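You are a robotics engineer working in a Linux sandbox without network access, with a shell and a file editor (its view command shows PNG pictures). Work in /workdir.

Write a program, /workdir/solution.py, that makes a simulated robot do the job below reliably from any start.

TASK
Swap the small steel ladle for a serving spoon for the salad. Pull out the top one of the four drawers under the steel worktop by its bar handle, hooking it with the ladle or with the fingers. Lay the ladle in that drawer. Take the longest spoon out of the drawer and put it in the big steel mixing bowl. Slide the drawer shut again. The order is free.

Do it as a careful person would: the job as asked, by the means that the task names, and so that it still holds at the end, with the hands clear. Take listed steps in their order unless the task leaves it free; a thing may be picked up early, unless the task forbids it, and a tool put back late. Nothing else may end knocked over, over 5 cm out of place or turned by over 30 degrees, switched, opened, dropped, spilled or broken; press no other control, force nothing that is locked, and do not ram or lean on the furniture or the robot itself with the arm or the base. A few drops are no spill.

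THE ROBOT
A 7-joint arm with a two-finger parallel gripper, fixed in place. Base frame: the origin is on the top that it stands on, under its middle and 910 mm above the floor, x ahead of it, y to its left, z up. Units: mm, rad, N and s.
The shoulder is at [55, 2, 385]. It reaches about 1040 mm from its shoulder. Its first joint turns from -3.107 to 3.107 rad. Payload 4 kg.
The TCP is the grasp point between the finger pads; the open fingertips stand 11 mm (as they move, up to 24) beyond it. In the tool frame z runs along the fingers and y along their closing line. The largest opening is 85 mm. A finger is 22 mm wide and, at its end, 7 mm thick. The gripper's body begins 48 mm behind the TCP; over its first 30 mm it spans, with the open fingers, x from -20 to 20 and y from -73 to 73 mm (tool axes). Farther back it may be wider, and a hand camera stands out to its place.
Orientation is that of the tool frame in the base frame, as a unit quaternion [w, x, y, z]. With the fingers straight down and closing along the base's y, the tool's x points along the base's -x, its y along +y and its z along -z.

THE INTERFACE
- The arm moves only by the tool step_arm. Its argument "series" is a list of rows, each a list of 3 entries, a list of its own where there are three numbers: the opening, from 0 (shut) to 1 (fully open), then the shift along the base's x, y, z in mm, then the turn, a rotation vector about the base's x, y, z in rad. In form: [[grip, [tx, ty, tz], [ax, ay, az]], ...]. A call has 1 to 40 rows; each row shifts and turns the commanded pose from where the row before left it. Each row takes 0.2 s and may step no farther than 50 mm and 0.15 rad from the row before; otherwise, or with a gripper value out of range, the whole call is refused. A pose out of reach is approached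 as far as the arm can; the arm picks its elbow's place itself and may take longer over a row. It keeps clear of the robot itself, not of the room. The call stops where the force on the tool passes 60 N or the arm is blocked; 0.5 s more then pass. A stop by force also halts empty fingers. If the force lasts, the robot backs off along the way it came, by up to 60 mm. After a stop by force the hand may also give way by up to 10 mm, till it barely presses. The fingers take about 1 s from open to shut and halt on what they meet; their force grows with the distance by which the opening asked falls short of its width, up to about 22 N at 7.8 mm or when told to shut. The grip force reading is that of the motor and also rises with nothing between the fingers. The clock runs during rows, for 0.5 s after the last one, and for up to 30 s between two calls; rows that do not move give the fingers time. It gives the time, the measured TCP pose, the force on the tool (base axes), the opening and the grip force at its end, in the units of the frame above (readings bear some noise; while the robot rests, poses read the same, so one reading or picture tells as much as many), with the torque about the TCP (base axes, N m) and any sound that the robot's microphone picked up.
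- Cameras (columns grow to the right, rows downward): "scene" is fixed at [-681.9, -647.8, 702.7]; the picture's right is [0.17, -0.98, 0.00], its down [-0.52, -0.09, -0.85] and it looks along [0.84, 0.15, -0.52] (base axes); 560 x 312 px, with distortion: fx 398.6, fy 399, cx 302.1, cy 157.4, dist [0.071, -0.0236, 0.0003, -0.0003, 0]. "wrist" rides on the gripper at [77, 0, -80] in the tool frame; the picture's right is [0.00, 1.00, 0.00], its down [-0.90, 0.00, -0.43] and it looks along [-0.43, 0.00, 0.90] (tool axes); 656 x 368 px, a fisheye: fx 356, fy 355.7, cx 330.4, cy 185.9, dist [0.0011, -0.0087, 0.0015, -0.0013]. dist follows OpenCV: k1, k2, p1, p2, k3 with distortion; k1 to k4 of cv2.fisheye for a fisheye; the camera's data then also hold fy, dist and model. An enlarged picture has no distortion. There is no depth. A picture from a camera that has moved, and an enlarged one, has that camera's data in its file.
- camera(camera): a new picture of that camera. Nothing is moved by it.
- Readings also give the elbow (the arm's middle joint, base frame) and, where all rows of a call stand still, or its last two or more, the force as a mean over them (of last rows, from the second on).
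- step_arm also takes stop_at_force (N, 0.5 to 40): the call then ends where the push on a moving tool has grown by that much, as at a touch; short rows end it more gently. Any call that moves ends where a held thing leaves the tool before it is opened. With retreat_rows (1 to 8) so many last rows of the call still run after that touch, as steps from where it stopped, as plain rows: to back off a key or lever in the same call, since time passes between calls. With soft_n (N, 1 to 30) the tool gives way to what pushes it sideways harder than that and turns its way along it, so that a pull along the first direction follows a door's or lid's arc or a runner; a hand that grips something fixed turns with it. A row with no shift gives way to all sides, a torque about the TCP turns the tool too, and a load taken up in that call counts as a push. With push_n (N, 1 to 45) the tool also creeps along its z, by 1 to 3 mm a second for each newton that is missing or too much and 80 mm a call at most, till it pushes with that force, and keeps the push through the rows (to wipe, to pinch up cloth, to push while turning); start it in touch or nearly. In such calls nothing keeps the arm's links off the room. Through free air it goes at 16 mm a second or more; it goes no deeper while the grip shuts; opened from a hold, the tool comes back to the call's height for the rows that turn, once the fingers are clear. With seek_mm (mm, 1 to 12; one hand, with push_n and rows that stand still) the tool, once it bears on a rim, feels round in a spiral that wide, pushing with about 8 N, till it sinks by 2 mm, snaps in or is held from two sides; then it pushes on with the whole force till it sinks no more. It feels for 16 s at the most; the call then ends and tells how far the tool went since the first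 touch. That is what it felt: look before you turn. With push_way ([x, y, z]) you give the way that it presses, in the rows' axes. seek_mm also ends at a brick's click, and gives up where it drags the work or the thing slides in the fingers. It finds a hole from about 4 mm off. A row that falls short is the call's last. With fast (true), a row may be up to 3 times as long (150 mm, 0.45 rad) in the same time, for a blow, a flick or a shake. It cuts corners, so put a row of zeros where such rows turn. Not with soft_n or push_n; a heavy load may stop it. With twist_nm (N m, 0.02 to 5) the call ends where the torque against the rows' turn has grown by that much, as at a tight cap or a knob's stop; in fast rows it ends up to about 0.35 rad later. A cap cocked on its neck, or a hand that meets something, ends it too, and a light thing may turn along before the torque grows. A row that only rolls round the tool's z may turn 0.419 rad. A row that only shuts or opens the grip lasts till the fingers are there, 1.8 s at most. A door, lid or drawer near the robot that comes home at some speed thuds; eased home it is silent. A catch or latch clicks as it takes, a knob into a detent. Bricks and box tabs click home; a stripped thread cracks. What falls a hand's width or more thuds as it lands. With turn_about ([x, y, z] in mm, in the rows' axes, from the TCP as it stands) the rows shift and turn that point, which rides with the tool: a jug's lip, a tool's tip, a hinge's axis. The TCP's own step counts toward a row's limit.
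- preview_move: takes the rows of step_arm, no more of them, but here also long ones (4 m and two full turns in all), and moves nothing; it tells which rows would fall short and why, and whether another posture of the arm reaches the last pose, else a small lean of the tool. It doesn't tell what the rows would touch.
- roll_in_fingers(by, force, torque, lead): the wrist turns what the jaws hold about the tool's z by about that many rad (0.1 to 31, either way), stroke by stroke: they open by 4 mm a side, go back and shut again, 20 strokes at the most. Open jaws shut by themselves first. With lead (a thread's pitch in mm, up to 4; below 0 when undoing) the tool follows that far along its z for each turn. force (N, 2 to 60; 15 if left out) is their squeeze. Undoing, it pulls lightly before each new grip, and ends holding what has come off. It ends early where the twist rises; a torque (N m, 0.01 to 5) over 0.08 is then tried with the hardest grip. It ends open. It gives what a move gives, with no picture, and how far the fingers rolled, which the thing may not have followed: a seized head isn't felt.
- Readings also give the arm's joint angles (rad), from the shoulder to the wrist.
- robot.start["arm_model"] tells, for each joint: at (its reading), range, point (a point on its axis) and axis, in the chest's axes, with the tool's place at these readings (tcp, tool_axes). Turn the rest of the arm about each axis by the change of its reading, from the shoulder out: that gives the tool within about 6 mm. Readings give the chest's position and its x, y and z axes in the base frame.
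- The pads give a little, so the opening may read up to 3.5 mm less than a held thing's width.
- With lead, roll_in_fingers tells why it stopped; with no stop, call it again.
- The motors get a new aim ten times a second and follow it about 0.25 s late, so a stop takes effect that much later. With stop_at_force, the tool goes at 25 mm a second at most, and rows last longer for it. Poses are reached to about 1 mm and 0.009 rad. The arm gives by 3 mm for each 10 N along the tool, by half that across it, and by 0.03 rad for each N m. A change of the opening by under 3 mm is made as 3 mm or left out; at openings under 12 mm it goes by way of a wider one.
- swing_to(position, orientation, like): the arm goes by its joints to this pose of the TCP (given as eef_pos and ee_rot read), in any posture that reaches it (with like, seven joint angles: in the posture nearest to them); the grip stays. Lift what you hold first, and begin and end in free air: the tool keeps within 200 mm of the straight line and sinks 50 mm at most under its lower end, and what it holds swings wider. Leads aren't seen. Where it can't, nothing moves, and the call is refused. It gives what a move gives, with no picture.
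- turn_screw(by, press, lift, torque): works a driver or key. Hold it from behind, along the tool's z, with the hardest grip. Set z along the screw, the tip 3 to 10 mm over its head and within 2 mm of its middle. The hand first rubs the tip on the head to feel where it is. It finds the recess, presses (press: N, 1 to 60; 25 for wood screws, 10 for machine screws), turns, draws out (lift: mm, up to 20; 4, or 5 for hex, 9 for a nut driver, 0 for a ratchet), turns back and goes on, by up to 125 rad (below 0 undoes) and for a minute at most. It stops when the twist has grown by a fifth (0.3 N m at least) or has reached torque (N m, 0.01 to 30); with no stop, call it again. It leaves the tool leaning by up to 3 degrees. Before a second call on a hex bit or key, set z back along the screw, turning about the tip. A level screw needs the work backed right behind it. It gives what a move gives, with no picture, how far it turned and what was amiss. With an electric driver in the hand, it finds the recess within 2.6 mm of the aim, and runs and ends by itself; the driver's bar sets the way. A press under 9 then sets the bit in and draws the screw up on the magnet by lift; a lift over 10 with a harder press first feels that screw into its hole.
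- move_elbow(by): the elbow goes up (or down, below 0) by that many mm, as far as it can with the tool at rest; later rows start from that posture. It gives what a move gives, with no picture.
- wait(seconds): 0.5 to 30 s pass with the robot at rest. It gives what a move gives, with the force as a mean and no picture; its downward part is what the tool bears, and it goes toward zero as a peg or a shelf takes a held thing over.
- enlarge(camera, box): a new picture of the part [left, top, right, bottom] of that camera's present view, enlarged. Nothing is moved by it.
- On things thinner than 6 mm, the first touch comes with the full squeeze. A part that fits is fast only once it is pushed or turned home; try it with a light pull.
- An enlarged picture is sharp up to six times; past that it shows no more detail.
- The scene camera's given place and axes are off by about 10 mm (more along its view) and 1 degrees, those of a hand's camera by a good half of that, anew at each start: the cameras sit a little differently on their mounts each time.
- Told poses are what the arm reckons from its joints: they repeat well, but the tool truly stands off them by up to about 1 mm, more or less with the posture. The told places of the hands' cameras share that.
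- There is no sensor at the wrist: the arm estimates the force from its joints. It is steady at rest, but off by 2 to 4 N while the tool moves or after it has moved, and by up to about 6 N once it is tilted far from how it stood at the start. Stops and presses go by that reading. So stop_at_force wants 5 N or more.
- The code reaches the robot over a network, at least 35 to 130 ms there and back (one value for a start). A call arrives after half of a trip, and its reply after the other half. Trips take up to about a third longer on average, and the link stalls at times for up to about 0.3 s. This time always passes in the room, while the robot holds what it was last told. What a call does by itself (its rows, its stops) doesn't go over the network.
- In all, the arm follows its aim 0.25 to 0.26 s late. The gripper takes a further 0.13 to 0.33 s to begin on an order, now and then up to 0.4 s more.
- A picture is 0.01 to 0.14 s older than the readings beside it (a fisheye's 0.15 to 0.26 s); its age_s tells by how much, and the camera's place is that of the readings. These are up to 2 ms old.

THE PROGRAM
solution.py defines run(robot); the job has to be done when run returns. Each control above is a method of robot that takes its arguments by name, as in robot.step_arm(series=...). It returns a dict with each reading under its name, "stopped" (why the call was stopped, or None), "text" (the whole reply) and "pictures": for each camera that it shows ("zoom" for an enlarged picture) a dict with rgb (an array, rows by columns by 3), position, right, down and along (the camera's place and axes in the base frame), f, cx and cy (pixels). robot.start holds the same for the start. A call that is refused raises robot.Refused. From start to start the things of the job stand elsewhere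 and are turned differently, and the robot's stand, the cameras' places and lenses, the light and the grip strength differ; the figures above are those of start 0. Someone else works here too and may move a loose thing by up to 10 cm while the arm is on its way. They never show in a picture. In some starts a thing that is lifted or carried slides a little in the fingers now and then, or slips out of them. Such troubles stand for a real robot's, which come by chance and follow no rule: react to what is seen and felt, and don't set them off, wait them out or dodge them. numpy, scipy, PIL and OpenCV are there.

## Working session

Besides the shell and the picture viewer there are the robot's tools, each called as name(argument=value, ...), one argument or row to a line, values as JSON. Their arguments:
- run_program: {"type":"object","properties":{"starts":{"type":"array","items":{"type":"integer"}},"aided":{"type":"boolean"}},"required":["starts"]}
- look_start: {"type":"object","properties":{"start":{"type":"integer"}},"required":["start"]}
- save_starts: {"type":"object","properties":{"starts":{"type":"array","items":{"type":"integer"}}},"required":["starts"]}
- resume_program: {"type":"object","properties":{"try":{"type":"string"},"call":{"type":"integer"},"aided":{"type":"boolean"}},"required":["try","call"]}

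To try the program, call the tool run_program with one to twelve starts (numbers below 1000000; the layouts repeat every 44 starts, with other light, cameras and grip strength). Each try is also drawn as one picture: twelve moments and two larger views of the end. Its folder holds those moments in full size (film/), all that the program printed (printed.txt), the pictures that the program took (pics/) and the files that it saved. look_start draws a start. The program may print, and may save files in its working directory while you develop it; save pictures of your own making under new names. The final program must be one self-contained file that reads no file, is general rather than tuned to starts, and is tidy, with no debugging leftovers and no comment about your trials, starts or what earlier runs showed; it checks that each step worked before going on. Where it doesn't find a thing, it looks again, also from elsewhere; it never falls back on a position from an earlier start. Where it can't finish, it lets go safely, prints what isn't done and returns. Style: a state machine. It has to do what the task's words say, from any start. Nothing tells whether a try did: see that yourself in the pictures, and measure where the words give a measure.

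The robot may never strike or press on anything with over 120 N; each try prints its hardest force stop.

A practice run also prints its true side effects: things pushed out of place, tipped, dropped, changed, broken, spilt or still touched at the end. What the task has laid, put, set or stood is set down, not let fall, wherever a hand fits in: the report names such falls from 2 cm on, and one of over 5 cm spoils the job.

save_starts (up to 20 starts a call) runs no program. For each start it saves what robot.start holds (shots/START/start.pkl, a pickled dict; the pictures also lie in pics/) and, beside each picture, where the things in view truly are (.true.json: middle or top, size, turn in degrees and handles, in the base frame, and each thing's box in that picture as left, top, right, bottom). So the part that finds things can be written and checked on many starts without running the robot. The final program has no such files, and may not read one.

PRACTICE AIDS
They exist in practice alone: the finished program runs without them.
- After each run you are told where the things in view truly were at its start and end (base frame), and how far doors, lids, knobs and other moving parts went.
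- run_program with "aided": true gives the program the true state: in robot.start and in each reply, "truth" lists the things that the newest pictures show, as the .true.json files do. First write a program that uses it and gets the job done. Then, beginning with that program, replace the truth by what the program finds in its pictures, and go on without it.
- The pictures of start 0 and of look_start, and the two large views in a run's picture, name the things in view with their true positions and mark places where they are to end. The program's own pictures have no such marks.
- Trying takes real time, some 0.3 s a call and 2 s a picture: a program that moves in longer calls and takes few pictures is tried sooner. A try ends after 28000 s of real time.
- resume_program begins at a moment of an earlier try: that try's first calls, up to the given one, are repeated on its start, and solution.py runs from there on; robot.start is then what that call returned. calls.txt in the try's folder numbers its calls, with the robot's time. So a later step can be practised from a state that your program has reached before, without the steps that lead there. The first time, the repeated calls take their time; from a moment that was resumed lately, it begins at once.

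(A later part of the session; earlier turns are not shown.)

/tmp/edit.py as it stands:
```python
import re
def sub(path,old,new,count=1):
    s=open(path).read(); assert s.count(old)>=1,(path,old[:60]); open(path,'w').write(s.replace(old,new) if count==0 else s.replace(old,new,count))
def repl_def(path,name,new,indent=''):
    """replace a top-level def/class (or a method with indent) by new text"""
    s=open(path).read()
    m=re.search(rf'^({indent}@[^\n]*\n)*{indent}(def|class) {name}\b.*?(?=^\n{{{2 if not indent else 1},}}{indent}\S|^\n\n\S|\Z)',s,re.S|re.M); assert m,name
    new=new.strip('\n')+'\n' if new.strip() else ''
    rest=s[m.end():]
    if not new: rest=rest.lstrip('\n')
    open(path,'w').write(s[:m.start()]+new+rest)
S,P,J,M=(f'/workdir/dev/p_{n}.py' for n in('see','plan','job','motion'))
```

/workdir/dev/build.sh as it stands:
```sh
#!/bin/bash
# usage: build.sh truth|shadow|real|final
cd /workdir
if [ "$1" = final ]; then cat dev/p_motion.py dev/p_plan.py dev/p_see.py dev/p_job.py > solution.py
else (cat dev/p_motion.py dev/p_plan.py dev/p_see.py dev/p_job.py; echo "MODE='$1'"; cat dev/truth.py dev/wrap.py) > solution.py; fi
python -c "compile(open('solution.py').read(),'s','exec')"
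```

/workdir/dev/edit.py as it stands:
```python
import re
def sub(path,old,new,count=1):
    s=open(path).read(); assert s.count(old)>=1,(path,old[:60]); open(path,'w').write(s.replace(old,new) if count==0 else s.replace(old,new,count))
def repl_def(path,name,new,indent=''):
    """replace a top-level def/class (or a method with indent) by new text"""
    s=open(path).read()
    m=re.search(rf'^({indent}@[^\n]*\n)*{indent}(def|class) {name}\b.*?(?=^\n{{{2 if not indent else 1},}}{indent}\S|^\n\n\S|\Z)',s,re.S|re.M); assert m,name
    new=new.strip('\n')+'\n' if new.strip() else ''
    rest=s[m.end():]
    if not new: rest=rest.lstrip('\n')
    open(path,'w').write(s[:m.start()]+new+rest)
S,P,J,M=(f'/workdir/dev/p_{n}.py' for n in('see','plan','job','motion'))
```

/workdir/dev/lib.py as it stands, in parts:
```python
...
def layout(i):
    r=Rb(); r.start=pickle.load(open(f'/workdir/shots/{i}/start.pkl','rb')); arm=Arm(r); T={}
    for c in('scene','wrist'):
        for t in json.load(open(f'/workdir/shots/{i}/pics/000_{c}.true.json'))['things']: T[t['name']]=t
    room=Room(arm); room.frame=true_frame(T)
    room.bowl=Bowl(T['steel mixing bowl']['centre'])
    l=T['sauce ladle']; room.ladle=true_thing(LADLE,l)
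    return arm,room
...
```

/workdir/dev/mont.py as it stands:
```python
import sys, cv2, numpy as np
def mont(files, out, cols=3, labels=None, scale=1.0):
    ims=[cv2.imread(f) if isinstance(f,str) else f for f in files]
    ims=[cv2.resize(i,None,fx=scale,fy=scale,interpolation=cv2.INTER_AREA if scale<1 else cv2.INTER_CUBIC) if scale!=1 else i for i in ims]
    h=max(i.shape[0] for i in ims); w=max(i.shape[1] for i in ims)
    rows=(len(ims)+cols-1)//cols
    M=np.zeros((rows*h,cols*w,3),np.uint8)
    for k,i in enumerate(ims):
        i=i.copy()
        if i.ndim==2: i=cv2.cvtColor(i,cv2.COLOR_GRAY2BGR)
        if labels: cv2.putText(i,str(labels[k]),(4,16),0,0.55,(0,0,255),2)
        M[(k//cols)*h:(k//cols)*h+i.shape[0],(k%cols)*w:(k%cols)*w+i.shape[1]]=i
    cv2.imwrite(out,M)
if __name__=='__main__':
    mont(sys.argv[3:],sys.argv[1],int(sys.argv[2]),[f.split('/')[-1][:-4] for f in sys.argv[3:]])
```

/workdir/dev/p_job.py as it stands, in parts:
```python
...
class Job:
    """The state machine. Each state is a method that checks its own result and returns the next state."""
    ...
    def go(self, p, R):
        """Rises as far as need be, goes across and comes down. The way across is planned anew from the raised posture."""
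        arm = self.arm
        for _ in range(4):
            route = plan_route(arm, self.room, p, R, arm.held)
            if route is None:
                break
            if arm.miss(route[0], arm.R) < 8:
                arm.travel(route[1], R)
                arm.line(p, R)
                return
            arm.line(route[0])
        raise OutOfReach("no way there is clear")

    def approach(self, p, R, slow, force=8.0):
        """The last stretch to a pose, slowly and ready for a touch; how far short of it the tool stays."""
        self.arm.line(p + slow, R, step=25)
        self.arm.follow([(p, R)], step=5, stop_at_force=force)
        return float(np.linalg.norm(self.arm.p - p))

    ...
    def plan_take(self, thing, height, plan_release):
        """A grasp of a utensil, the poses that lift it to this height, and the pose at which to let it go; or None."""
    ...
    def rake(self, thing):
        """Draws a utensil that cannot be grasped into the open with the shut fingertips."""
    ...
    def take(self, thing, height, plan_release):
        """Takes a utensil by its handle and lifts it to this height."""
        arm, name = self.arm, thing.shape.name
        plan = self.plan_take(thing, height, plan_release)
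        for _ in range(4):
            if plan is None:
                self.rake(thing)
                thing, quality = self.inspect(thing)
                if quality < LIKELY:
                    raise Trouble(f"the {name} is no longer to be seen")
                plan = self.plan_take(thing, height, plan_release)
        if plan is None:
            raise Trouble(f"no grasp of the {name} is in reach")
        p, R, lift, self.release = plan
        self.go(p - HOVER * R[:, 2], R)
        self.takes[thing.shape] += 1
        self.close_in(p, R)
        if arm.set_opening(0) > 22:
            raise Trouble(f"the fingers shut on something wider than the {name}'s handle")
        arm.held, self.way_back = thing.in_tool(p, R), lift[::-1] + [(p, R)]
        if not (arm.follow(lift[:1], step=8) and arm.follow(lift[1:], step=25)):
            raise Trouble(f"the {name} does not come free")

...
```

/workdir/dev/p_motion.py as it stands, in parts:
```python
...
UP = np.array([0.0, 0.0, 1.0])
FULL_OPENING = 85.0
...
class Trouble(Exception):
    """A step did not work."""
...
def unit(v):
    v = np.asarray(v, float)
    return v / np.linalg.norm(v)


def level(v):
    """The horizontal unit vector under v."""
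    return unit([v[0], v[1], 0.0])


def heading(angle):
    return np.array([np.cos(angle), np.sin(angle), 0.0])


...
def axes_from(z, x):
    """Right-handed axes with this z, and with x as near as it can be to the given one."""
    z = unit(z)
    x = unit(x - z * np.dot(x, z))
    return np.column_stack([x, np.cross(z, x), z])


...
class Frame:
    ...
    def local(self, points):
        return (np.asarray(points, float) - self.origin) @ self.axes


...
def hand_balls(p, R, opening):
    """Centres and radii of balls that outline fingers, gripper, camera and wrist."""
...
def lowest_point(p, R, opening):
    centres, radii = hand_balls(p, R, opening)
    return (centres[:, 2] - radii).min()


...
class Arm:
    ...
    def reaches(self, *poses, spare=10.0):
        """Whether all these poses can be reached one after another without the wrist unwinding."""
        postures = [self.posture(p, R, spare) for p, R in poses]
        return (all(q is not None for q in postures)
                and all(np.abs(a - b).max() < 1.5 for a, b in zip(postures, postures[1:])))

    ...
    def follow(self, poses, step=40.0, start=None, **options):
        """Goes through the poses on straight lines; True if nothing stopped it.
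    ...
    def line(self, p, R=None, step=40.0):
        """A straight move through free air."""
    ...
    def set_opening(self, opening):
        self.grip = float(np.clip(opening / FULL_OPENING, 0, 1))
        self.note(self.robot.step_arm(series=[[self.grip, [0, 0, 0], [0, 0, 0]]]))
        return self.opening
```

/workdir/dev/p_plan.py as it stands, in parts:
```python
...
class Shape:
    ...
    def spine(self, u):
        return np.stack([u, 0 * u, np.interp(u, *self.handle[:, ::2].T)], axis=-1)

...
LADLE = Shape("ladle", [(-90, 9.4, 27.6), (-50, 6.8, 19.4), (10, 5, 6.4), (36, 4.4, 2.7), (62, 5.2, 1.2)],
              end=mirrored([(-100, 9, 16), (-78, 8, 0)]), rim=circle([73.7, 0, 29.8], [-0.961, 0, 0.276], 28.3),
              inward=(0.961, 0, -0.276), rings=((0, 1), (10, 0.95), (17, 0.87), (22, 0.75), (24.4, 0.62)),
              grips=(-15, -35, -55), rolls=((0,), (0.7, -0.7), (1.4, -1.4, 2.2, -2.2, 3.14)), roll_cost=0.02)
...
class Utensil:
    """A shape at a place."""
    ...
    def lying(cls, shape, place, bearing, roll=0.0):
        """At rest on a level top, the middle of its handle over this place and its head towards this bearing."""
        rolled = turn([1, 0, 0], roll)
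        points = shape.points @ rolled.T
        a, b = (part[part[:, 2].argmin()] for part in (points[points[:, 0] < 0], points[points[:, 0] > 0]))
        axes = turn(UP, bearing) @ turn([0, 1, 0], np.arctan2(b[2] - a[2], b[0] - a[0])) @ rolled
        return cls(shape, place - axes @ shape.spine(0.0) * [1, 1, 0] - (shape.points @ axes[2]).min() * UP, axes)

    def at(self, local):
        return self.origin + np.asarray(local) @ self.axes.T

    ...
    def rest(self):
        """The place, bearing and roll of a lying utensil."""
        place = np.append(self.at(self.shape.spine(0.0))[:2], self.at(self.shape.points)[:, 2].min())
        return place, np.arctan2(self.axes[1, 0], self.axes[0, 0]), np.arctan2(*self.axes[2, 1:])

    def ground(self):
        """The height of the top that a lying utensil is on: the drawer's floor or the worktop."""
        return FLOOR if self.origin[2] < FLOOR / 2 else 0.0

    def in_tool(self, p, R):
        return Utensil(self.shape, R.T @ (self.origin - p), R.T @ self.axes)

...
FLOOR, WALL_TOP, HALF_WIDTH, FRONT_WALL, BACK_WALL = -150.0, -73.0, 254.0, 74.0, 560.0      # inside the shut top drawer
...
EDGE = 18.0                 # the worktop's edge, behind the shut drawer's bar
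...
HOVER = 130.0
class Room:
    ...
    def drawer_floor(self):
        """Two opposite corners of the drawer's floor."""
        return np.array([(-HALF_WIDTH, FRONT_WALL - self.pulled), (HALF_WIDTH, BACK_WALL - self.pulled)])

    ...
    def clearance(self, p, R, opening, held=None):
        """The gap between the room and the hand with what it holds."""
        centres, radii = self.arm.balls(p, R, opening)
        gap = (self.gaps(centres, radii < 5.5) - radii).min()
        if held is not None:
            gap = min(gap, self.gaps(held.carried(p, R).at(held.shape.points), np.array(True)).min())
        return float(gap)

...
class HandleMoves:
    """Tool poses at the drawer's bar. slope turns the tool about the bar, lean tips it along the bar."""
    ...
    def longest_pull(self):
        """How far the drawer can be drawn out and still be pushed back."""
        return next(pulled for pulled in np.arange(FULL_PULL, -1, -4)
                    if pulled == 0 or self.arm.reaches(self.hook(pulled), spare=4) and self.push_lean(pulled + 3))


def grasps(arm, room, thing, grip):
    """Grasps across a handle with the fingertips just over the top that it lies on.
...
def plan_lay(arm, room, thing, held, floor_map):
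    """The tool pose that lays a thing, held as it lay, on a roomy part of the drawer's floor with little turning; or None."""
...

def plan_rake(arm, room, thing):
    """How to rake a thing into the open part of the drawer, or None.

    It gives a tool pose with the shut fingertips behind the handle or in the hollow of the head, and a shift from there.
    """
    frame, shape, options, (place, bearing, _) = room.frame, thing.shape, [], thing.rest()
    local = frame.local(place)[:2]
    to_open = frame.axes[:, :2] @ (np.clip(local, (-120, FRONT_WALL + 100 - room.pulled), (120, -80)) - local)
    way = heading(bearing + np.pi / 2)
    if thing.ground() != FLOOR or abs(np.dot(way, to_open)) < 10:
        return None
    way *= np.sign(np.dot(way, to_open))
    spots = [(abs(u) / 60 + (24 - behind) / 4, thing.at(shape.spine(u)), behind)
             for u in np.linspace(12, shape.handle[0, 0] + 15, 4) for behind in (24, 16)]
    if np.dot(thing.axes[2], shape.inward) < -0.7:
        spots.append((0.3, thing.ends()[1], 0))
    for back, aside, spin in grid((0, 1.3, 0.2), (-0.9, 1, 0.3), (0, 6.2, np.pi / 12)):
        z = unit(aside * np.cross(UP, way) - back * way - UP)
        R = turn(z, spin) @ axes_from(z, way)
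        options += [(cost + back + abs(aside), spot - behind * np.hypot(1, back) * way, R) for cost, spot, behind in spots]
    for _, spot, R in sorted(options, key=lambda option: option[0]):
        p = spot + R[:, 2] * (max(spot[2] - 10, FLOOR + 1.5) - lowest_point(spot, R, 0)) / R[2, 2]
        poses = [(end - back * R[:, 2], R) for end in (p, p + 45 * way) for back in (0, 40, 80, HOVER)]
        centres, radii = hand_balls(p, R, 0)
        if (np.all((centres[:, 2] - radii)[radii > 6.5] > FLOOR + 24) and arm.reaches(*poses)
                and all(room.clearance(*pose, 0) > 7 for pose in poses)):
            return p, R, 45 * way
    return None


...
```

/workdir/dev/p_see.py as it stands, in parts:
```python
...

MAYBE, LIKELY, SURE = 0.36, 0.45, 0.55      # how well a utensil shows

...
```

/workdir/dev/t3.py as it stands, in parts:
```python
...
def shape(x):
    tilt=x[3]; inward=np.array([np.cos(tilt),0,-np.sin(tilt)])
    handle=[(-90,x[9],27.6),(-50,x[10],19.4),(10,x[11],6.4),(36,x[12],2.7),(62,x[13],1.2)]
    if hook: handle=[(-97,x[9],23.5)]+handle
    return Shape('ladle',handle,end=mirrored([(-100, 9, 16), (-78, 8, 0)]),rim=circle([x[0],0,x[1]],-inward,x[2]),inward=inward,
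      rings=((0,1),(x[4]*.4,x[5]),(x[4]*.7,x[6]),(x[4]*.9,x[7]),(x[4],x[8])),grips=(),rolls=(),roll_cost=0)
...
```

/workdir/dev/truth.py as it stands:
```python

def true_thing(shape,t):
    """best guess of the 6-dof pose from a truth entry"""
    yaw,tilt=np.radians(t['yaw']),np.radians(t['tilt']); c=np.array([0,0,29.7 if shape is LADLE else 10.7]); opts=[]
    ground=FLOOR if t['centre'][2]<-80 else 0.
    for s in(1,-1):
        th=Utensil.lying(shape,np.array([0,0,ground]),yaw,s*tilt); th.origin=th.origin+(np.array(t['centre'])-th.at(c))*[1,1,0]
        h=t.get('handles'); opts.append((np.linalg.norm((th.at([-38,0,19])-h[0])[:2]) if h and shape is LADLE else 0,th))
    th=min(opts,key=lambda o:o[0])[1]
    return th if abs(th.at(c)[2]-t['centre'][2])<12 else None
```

```bash
cd /workdir/dev; sed -i 's/MAYBE, LIKELY, SURE = 0.36, 0.45, 0.55/MAYBE, LIKELY, SURE = 0.36, 0.44, 0.53/' p_see.py; cat fake.py; ls R8 R12 | head; cat samples.py | head -30
```

```text
import sys,json,pickle,time,os
MODE='truth'
for f in('p_motion','p_plan','p_see','p_job','truth','wrap'): exec(compile(open(f'/workdir/dev/{f}.py').read(),f,'exec'))
W.fake=True
class Dummy(Picture):
    def __init__(s,data,mount,opening): s.data=dict(index=0); s.eye=W.job.arm.p+W.job.arm.R@CAMERA_PLACE
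    def set_mount(s,m): pass
Picture=Dummy; find_mount=lambda p:np.zeros(6); find_turn=lambda a,b,c,m:m
Job.snap=lambda s,wide: None
class Fake:
    class Refused(Exception): pass
    def __init__(s,i):
        s.start=pickle.load(open(f'/workdir/shots/{i}/start.pkl','rb')); s.r=dict(s.start); s.rows=0; s.low=99; s.dragged=None; s.notes=[]
    def step_arm(s,series,stop_at_force=None):
        a=W.job.arm; p,R=a.p.copy(),a.R.copy(); s.rows+=len(series)
        for g,t,w in series:
            assert np.linalg.norm(t)<=50 and np.linalg.norm(w)<=.15
            p=p+t; R=Rotation.from_rotvec(w).as_matrix()@R
            if a.posture(p,R,0) is None and W.state not in s.notes: s.notes.append(W.state); s.notes.append(np.round(a.joints,2).tolist())
        q=a.posture(p,R,0); x,y,z,w=Rotation.from_matrix(R).as_quat()
        o=g*85 if g>0 else (11 if W.state in('unlatch','take_spoon','put_spoon','take_ladle','lay_ladle') else 0)
        s.r.update({'eef_pos':p,'ee_rot':[w,x,y,z],'opening':o,'stopped':None,'text':'heard: click','joint angles':a.joints if q is None else q}); return s.r
    def swing_to(s,position,orientation,like):
        a=W.job.arm; P=np.array([a.tool_pose(q)[0] for q in np.linspace(a.joints,like,10)]); s.rows+=int(5+14*np.abs(a.joints-like).max())
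        if P[:,2].min()<P[[0,-1],2].min()-45 or segment_distance(P,P[0],P[-1]+1e-3).max()>190: s.notes.append('refused '+W.state)
        s.r.update({'eef_pos':position,'ee_rot':orientation,'joint angles':np.array(like),'stopped':None}); return s.r
_pd=plan_rake
def plan_rake(arm,room,thing):
    e=_pd(arm,room,thing); F=room.frame
    if e:
        k=np.linalg.norm(thing.ends()-e[0],axis=1).argmax(); piv=thing.ends()[k]*[1,1,0]; a=(e[0]-piv)[:2]; b=a+e[2][:2]*.73; ang=np.arctan2(b[1],b[0])-np.arctan2(a[1],a[0])
        arm.robot.dragged=Utensil(thing.shape,piv+turn(UP,ang)@(thing.origin-piv),turn(UP,ang)@thing.axes); arm.robot.notes.append(('drag',F.local(e[0]).round().tolist(),(e[1][:,2]@F.axes).round(1).tolist(),(e[1][:,0]@F.axes).round(1).tolist()))
    return e
def trial(i,X,Y,yaw):
    r=Fake(i); W.T={}; W.finds=[]
    for c in('scene','wrist'):
        for t in json.load(open(f'/workdir/shots/{i}/pics/000_{c}.true.json'))['things']: W.T[t['name']]=t
    F=_truth_frame(); W.job=J=Job(r)
    def lying(shape,pictures,room,z,expected=None):
        if expected:
            if r.dragged is not None: expected=r.dragged; r.dragged=None
            return expected
        if shape is SPOON: return Utensil.lying(SPOON,F.at(X,Y-room.pulled,FLOOR),np.arctan2(F.x[1],F.x[0])+np.radians(yaw)) if z<0 else None
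        return _lying(shape,z)
    TRUE['find_lying']=lambda *a:_q(lying(*a)); t=time.time(); print(i,end=' ')
    import io; b=io.StringIO()
    with contextlib.redirect_stdout(b): J.run()
    print(list(dict.fromkeys(b.getvalue().strip().split('\n'))),r.notes,r.rows,round(time.time()-t),flush=True)
known={0:(-100,97,172),1:(-34,497,-170),2:(45,162,-167),3:(-63,262,172),5:(-14,463,18),6:(102,221,90),7:(46,355,90),8:(133,220,90),10:(125,129,-20),11:(206,218,-78),12:(160,220,90),13:(122,220,90),14:(-17,417,-162),15:(128,212,90),16:(46,297,89),17:(47,292,89),19:(11,221,90),20:(179,385,-92),21:(84,410,-21),22:(135,221,89),24:(-24,394,9),26:(86,220,90),27:(46,279,89),28:(98,221,90),29:(218,378,-97),30:(216,292,100),31:(15,220,89),32:(85,220,89),33:(94,206,-165),34:(91,221,89),35:(207,340,-107),36:(89,221,90),37:(46,343,90),43:(46,382,89)}
if __name__=='__main__':
    for i in eval(sys.argv[1]): trial(i,*known.get(i,(46,293,90)))
R12
R8
exec(open('/workdir/dev/lib.py').read())
def samples(shape,globs,most=60):
    out=[]
    for d in sorted(sum((glob.glob('/workdir/runs/'+g) for g in globs),[])):
        R=Run(os.path.basename(d)); seen=set()
        for i,e in enumerate(R.finds):
            if e['name']!='find_lying' or 'T' not in e or e['args'][0][1]!=shape.name: continue
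            tr=first(R.unpack(e['true']))
            if tr is None: continue
            key=(len(e['args']),round(tr.rest()[2],1),e['args'][3][1])
            if key in seen: continue
            seen.add(key); R.mount=e['mount']; A=R.args(e)
            ps=[unhidden(p,A[2],A[3]) for p in A[1]]; p=max(ps,key=lambda p:rate_utensil(p,tr,2.5)[0])
            if p.agreement(np.float32(tr.at(shape.points))[None],np.float32(shape.points*0+1))[1].mean()<.9: continue
            p.texture=None; p.sharpness=None; p.data=dict(p.data,rgb=None); out.append((f'{R.start}:{i}',p,tr))
    out.sort(key=lambda s:-abs(s[2].rest()[2])); return out[:most//2]+out[most//2:][::3][:most//2]
```

```bash
cd /workdir/dev; export OMP_NUM_THREADS=1; cat > mc.py <<'E'
"""mc.py part: is there a plan for a ladle that someone has moved?"""
exec(open('/workdir/dev/lib.py').read()); exec(open('/workdir/dev/p_job.py').read())
part=int(sys.argv[1]); only=eval(sys.argv[2]) if len(sys.argv)>2 else None
class Free:
    def __init__(s,room): s.lo,s.hi=room.drawer_floor(); s.hi[1]=EDGE
    def gap(s,P): return np.minimum(P-s.lo,s.hi-P).min(axis=-1)
bad=0; n=0; rs=[]
for i in range(44):
    arm,room=layout(i); F=room.frame; L=room.ladle; rng=np.random.default_rng(i)
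    room.pulled=HandleMoves(arm,room).longest_pull(); job=Job.__new__(Job); job.arm,job.room,job.takes=arm,room,collections.Counter()
    for k in range(12):
        pl,b,_=L.rest(); th=Utensil.lying(LADLE,pl*[1,1,0]+rng.uniform(40,100)*heading(rng.uniform(0,6.3)),b+rng.normal()*.25,rng.choice([0,.61,.7,.9,.98,1.55])*rng.choice([-1,1]))
        P=th.at(LADLE.points)
        if F.local(P)[:,1].min()<EDGE or F.local(P)[:,1].max()>330 or np.hypot(*(P-room.bowl.foot).T[:2]).min()<110 or np.hypot(*(P-arm.shoulder).T[:2]).min()<100: continue
        if (i+k)%2!=part or only and (i,k) not in only: continue
        t=time.time(); plan=job.plan_take(th,110,lambda thing,held:plan_lay(arm,room,thing,held,Free(room))); n+=1
        if plan is None:
            bad+=1; g=sum(1 for _ in itertools.islice(grasps(arm,room,th,-15),100)); out=level(th.origin-arm.shoulder)
            print((i,k),'r',int(np.hypot(*(th.origin-arm.shoulder)[:2])),'head-out',int(np.degrees(np.arccos(np.dot(out,heading(th.rest()[1]))))),'roll',round(th.rest()[2],1),'bowl',int(np.hypot(*(th.origin-room.bowl.foot)[:2])),'grasps',g,'rake',plan_rake(arm,room,th) is not None,round(time.time()-t),flush=True)
print(bad,'of',n)
E
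(timeout 570 python mc.py 0 > /tmp/h0.txt 2>&1 & timeout 570 python mc.py 1 > /tmp/h1.txt 2>&1; wait); cat /tmp/h0.txt /tmp/h1.txt
```

```text
(4, 4) r 972 head-out 169 roll 0.7 bowl 445 grasps 0 rake False 0
(21, 3) r 921 head-out 168 roll 0.7 bowl 663 grasps 0 rake False 0
(28, 8) r 932 head-out 106 roll -0.7 bowl 363 grasps 0 rake False 0
(29, 1) r 952 head-out 136 roll 0.0 bowl 493 grasps 0 rake False 0
(37, 3) r 946 head-out 125 roll -1.0 bowl 557 grasps 0 rake False 0
(37, 7) r 977 head-out 145 roll -0.7 bowl 588 grasps 0 rake False 0
(37, 9) r 978 head-out 127 roll -1.0 bowl 589 grasps 0 rake False 0
(37, 11) r 982 head-out 153 roll 0.9 bowl 594 grasps 0 rake False 0
(41, 7) r 874 head-out 111 roll -0.9 bowl 448 grasps 0 rake False 1
(43, 1) r 925 head-out 157 roll -0.7 bowl 576 grasps 0 rake False 0
(43, 11) r 935 head-out 151 roll 0.0 bowl 598 grasps 0 rake False 0
11 of 180
(4, 3) r 941 head-out 176 roll -1.6 bowl 417 grasps 0 rake False 0
(4, 5) r 953 head-out 160 roll 0.0 bowl 426 grasps 0 rake False 0
(8, 3) r 868 head-out 95 roll -1.0 bowl 487 grasps 0 rake False 1
(28, 1) r 942 head-out 109 roll 0.6 bowl 372 grasps 0 rake False 1
(28, 5) r 940 head-out 96 roll 0.0 bowl 371 grasps 0 rake False 0
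(29, 2) r 909 head-out 148 roll 0.0 bowl 448 grasps 0 rake False 0
(29, 6) r 989 head-out 163 roll 0.0 bowl 531 grasps 0 rake False 0
(29, 8) r 986 head-out 147 roll 0.0 bowl 525 grasps 0 rake False 0
(37, 2) r 935 head-out 124 roll 1.0 bowl 546 grasps 0 rake False 0
(37, 6) r 990 head-out 125 roll -0.7 bowl 601 grasps 0 rake False 0
(43, 0) r 934 head-out 160 roll 0.6 bowl 601 grasps 0 rake False 0
11 of 179
```

```bash
cd /workdir/dev; export OMP_NUM_THREADS=1; python - <<'E'
exec(open('edit.py').read())
sub(P,'''def plan_rake(arm, room, thing):
    """How to rake a thing into the open part of the drawer, or None.

    It gives a tool pose with the shut fingertips behind the handle or in the hollow of the head, and a shift from there.
    """
''','''# A way to draw a thing along: the tool's pose and opening at the thing, its shift from there, and its way off.
Drag = collections.namedtuple("Drag", "p R opening shift away")


def plan_fetch(arm, room, thing):
    """The longest drag towards the robot of a thing on the worktop, with its head between the fingers; or None."""
    head, handle = thing.at(thing.shape.head), thing.at(thing.shape.spine(np.arange(-80.0, 50, 5)))
    middle = (head.min(axis=0) + head.max(axis=0)) / 2
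    way = level(arm.shoulder - middle)
    if np.ptp(head @ np.cross(UP, way)) > 68:
        return None
    for length, lean, back in itertools.product((100, 70, 45, 25), np.arange(0, 1, 0.04), (6, 14)):
        R = axes_from(-UP * np.cos(lean) - way * np.sin(lean), -way)
        p = middle - back * R[:, 2]
        poses = [(p + up * UP + along * way, R) for along in (0, length) for up in (0, 90)]
        centres, radii = hand_balls(p, R, FULL_OPENING)
        if (arm.reaches(*poses, spare=4) and lowest_point(p, R, 30) > 1.5
                and np.min(np.linalg.norm(centres - handle[:, None], axis=2) - radii) > 6
                and all(room.clearance(*pose, FULL_OPENING, thing.in_tool(p, R)) > 8 for pose in poses)):
            return Drag(p, R, FULL_OPENING, length * way, 90 * UP)
    return None


def plan_rake(arm, room, thing):
    """A drag into the open part of the drawer, with the shut fingertips behind the handle or in the head; or None."""
''')
sub(P,"    if thing.ground() != FLOOR or abs(np.dot(way, to_open)) < 10:","    if abs(np.dot(way, to_open)) < 10:")
sub(P,"            return p, R, 45 * way\n","            return Drag(p, R, 0.0, 45 * way, -HOVER * R[:, 2])\n")
repl_def(J,'rake','''
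    def draw_near(self, thing):
        """Draws a utensil that cannot be grasped from under the worktop, or from too far off."""
        arm = self.arm
        drag = (plan_rake if thing.ground() == FLOOR else plan_fetch)(arm, self.room, thing)
        if drag is None:
            raise Trouble(f"the {thing.shape.name} is out of reach")
        arm.set_opening(drag.opening)
        self.go(drag.p + drag.away, drag.R)
        if self.approach(drag.p, drag.R, 50 * unit(drag.away), force=6) > 10:
            raise Trouble("the fingers met something on their way down")
        arm.set_opening(0)
        arm.follow([(arm.p + drag.shift, drag.R)], step=4, stop_at_force=12)
        arm.set_opening(drag.opening)
        arm.line(arm.p + 5 * UP + 0.2 * drag.away)
        arm.line(arm.p + 0.7 * drag.away, step=25)
        arm.set_opening(FULL_OPENING)
''',indent='    ')
sub(J,"self.rake(thing)","self.draw_near(thing)")
s=open('mc.py').read()
s=s.replace("""        if plan is None:
""","""        log=[]
        for _ in range(4):
            if plan is not None: break
            d=plan_fetch(arm,room,th)
            if d is None: break
            log.append((int(np.linalg.norm(d.shift)+.5),int(np.degrees(np.arccos(-d.R[2,2]))))); th=Utensil(LADLE,th.origin+d.shift,th.axes)
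            plan=job.plan_take(th,110,lambda thing,held:plan_lay(arm,room,thing,held,Free(room)))
        if log: print((i,k),log,plan is not None)
        if plan is None:
""")
open('mc.py','w').write(s)
s=open('fake.py').read().replace("(e[0]-piv)[:2]; b=a+e[2][:2]*.73","(e[0]-piv)[:2]; b=a+e[3][:2]*.73"); open('fake.py','w').write(s)
E
(timeout 570 python mc.py 0 > /tmp/h0.txt 2>&1 & timeout 570 python mc.py 1 > /tmp/h1.txt 2>&1; wait); cat /tmp/h0.txt /tmp/h1.txt
```

```text
(4, 4) [(70, 32)] True
(21, 3) [(100, 20)] True
(28, 8) [(25, 41), (70, 34)] True
(29, 1) [(70, 32)] True
(37, 3) [(100, 29)] True
(37, 7) [(70, 34)] True
(37, 9) [(45, 36)] True
(37, 11) [(45, 38), (100, 27)] True
(41, 7) [(100, 27)] True
(43, 1) [(100, 25)] True
(43, 11) [(100, 25)] True
0 of 180
(4, 3) [(100, 25)] True
(4, 5) [(100, 29)] True
(8, 3) [(70, 32)] True
(28, 1) [(70, 34)] True
(28, 5) [(45, 41)] True
(29, 2) [(100, 20)] True
(29, 6) [(45, 36), (100, 25)] True
(29, 8) [(70, 36), (100, 22)] True
(37, 2) [(45, 36), (100, 27)] True
(37, 6) [(25, 41), (70, 34)] True
(43, 0) [(100, 22)] True
0 of 179
```

```bash
cd /workdir/dev; export OMP_NUM_THREADS=1; timeout 250 python fake.py "[5,4]" | tail -5; ./build.sh shadow
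```

```text
5 ['Done.'] [('drag', [-135.0, 18.0, -124.0], [0.0, 0.6, -0.8], [0.4, -0.7, -0.6]), ('drag', [-87.0, 10.0, -123.0], [-0.0, 0.6, -0.8], [0.5, -0.7, -0.5])] 1142 16
4 ['Done.'] [] 986 4
```

run_program(
  starts=[312],
  aided=true,
)

```text
start 312: the program ran to its end; ended at 302 s after 149 calls; force stops 0; side effects: none; picture: runs/028_start312/film.png
truly, at the start (base frame, mm): top drawer middle [585.0, -405.0, -131.0], slid to 0.0 (shut 0.0, open 475.0); sauce ladle middle [639.0, -664.0, 30.0], turned 148.0 degrees; steel mixing bowl middle [431.0, -375.0, 63.0], turned -45.0 degrees
truly, at the end (base frame, mm): top drawer middle [585.0, -405.0, -131.0], slid to 0.0 (shut 0.0, open 475.0); serving spoon middle [482.0, -345.0, 84.0], turned -149.0 degrees; steel mixing bowl middle [431.0, -375.0, 63.0], turned -45.0 degrees; toaster oven temperature dial middle [632.0, -176.0, 192.0], turned to 0.0 degrees (shut 0.0, open 270.0); toaster oven timer dial middle [632.0, -176.0, 94.0], turned to 0.0 degrees (shut 0.0, open 270.0); toaster oven door middle [487.0, -10.0, 143.0], turned to -0.0 degrees (shut 0.0, open 88.0)
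truly, parts that move: top drawer slides from 0 (shut) to 475 (open) mm: 0 at the start, 0 to 359 on the way, 0 at the end; toaster oven temperature dial turns from 0 (shut) to 270 (open) degrees: 0 at the start, 0 to 0 on the way, 0 at the end; toaster oven door turns from 0 (shut) to 88 (open) degrees: -0 at the start, -0 to -0 on the way, -0 at the end; toaster oven timer dial turns from 0 (shut) to 270 (open) degrees: 0 at the start, 0 to 0 on the way, 0 at the end; second drawer slides from 0 (shut) to 475 (open) mm: 0 at the start, 0 to 0 on the way, 0 at the end; third drawer slides from 0 (shut) to 475 (open) mm: 0 at the start, 0 to 0 on the way, 0 at the end
Done.
```

```bash
cd /workdir; ls dev; ls runs | tail -15; wc -l dev/p_*.py; cat dev/build.sh
```

```text
R12
R8
aid1.py
base.py
build.sh
chk.py
collect.py
edit.py
elb.py
ev.py
ev2.sh
evl.py
fake.py
kf.py
lib.py
m.png
m1.png
m2.png
m3.png
mc.py
mont.py
mv.py
overview.py
p_job.py
p_job_v3.py
p_job_v4.py
p_motion.py
p_motion_v3.py
p_plan.py
p_plan_old.py
p_plan_v2.py
p_plan_v3.py
p_plan_v4.py
p_see.py
p_see_v1.py
p_see_v3.py
p_see_v4.py
probe.py
probe2.py
rep.py
samples.py
seeit.py
seeit2.py
show.py
sp.py
spy.py
t1.py
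t2.py
t3.py
t_plan.py
t_pull.py
trk.py
truth.py
vis.py
wrap.py
026_start225
026_start269
027_start310
027_start312
027_start313
027_start314
027_start315
027_start316
027_start318
027_start320
027_start321
027_start322
027_start323
027_start357
028_start312
   483 dev/p_job.py
   431 dev/p_job_v3.py
   474 dev/p_job_v4.py
   273 dev/p_motion.py
   261 dev/p_motion_v3.py
   433 dev/p_plan.py
   129 dev/p_plan_old.py
   293 dev/p_plan_v2.py
   354 dev/p_plan_v3.py
   407 dev/p_plan_v4.py
   455 dev/p_see.py
   390 dev/p_see_v1.py
   415 dev/p_see_v3.py
   445 dev/p_see_v4.py
  5243 total
#!/bin/bash
# usage: build.sh truth|shadow|real|final
cd /workdir
if [ "$1" = final ]; then cat dev/p_motion.py dev/p_plan.py dev/p_see.py dev/p_job.py > solution.py
else (cat dev/p_motion.py dev/p_plan.py dev/p_see.py dev/p_job.py; echo "MODE='$1'"; cat dev/truth.py dev/wrap.py) > solution.py; fi
python -c "compile(open('solution.py').read(),'s','exec')"
```

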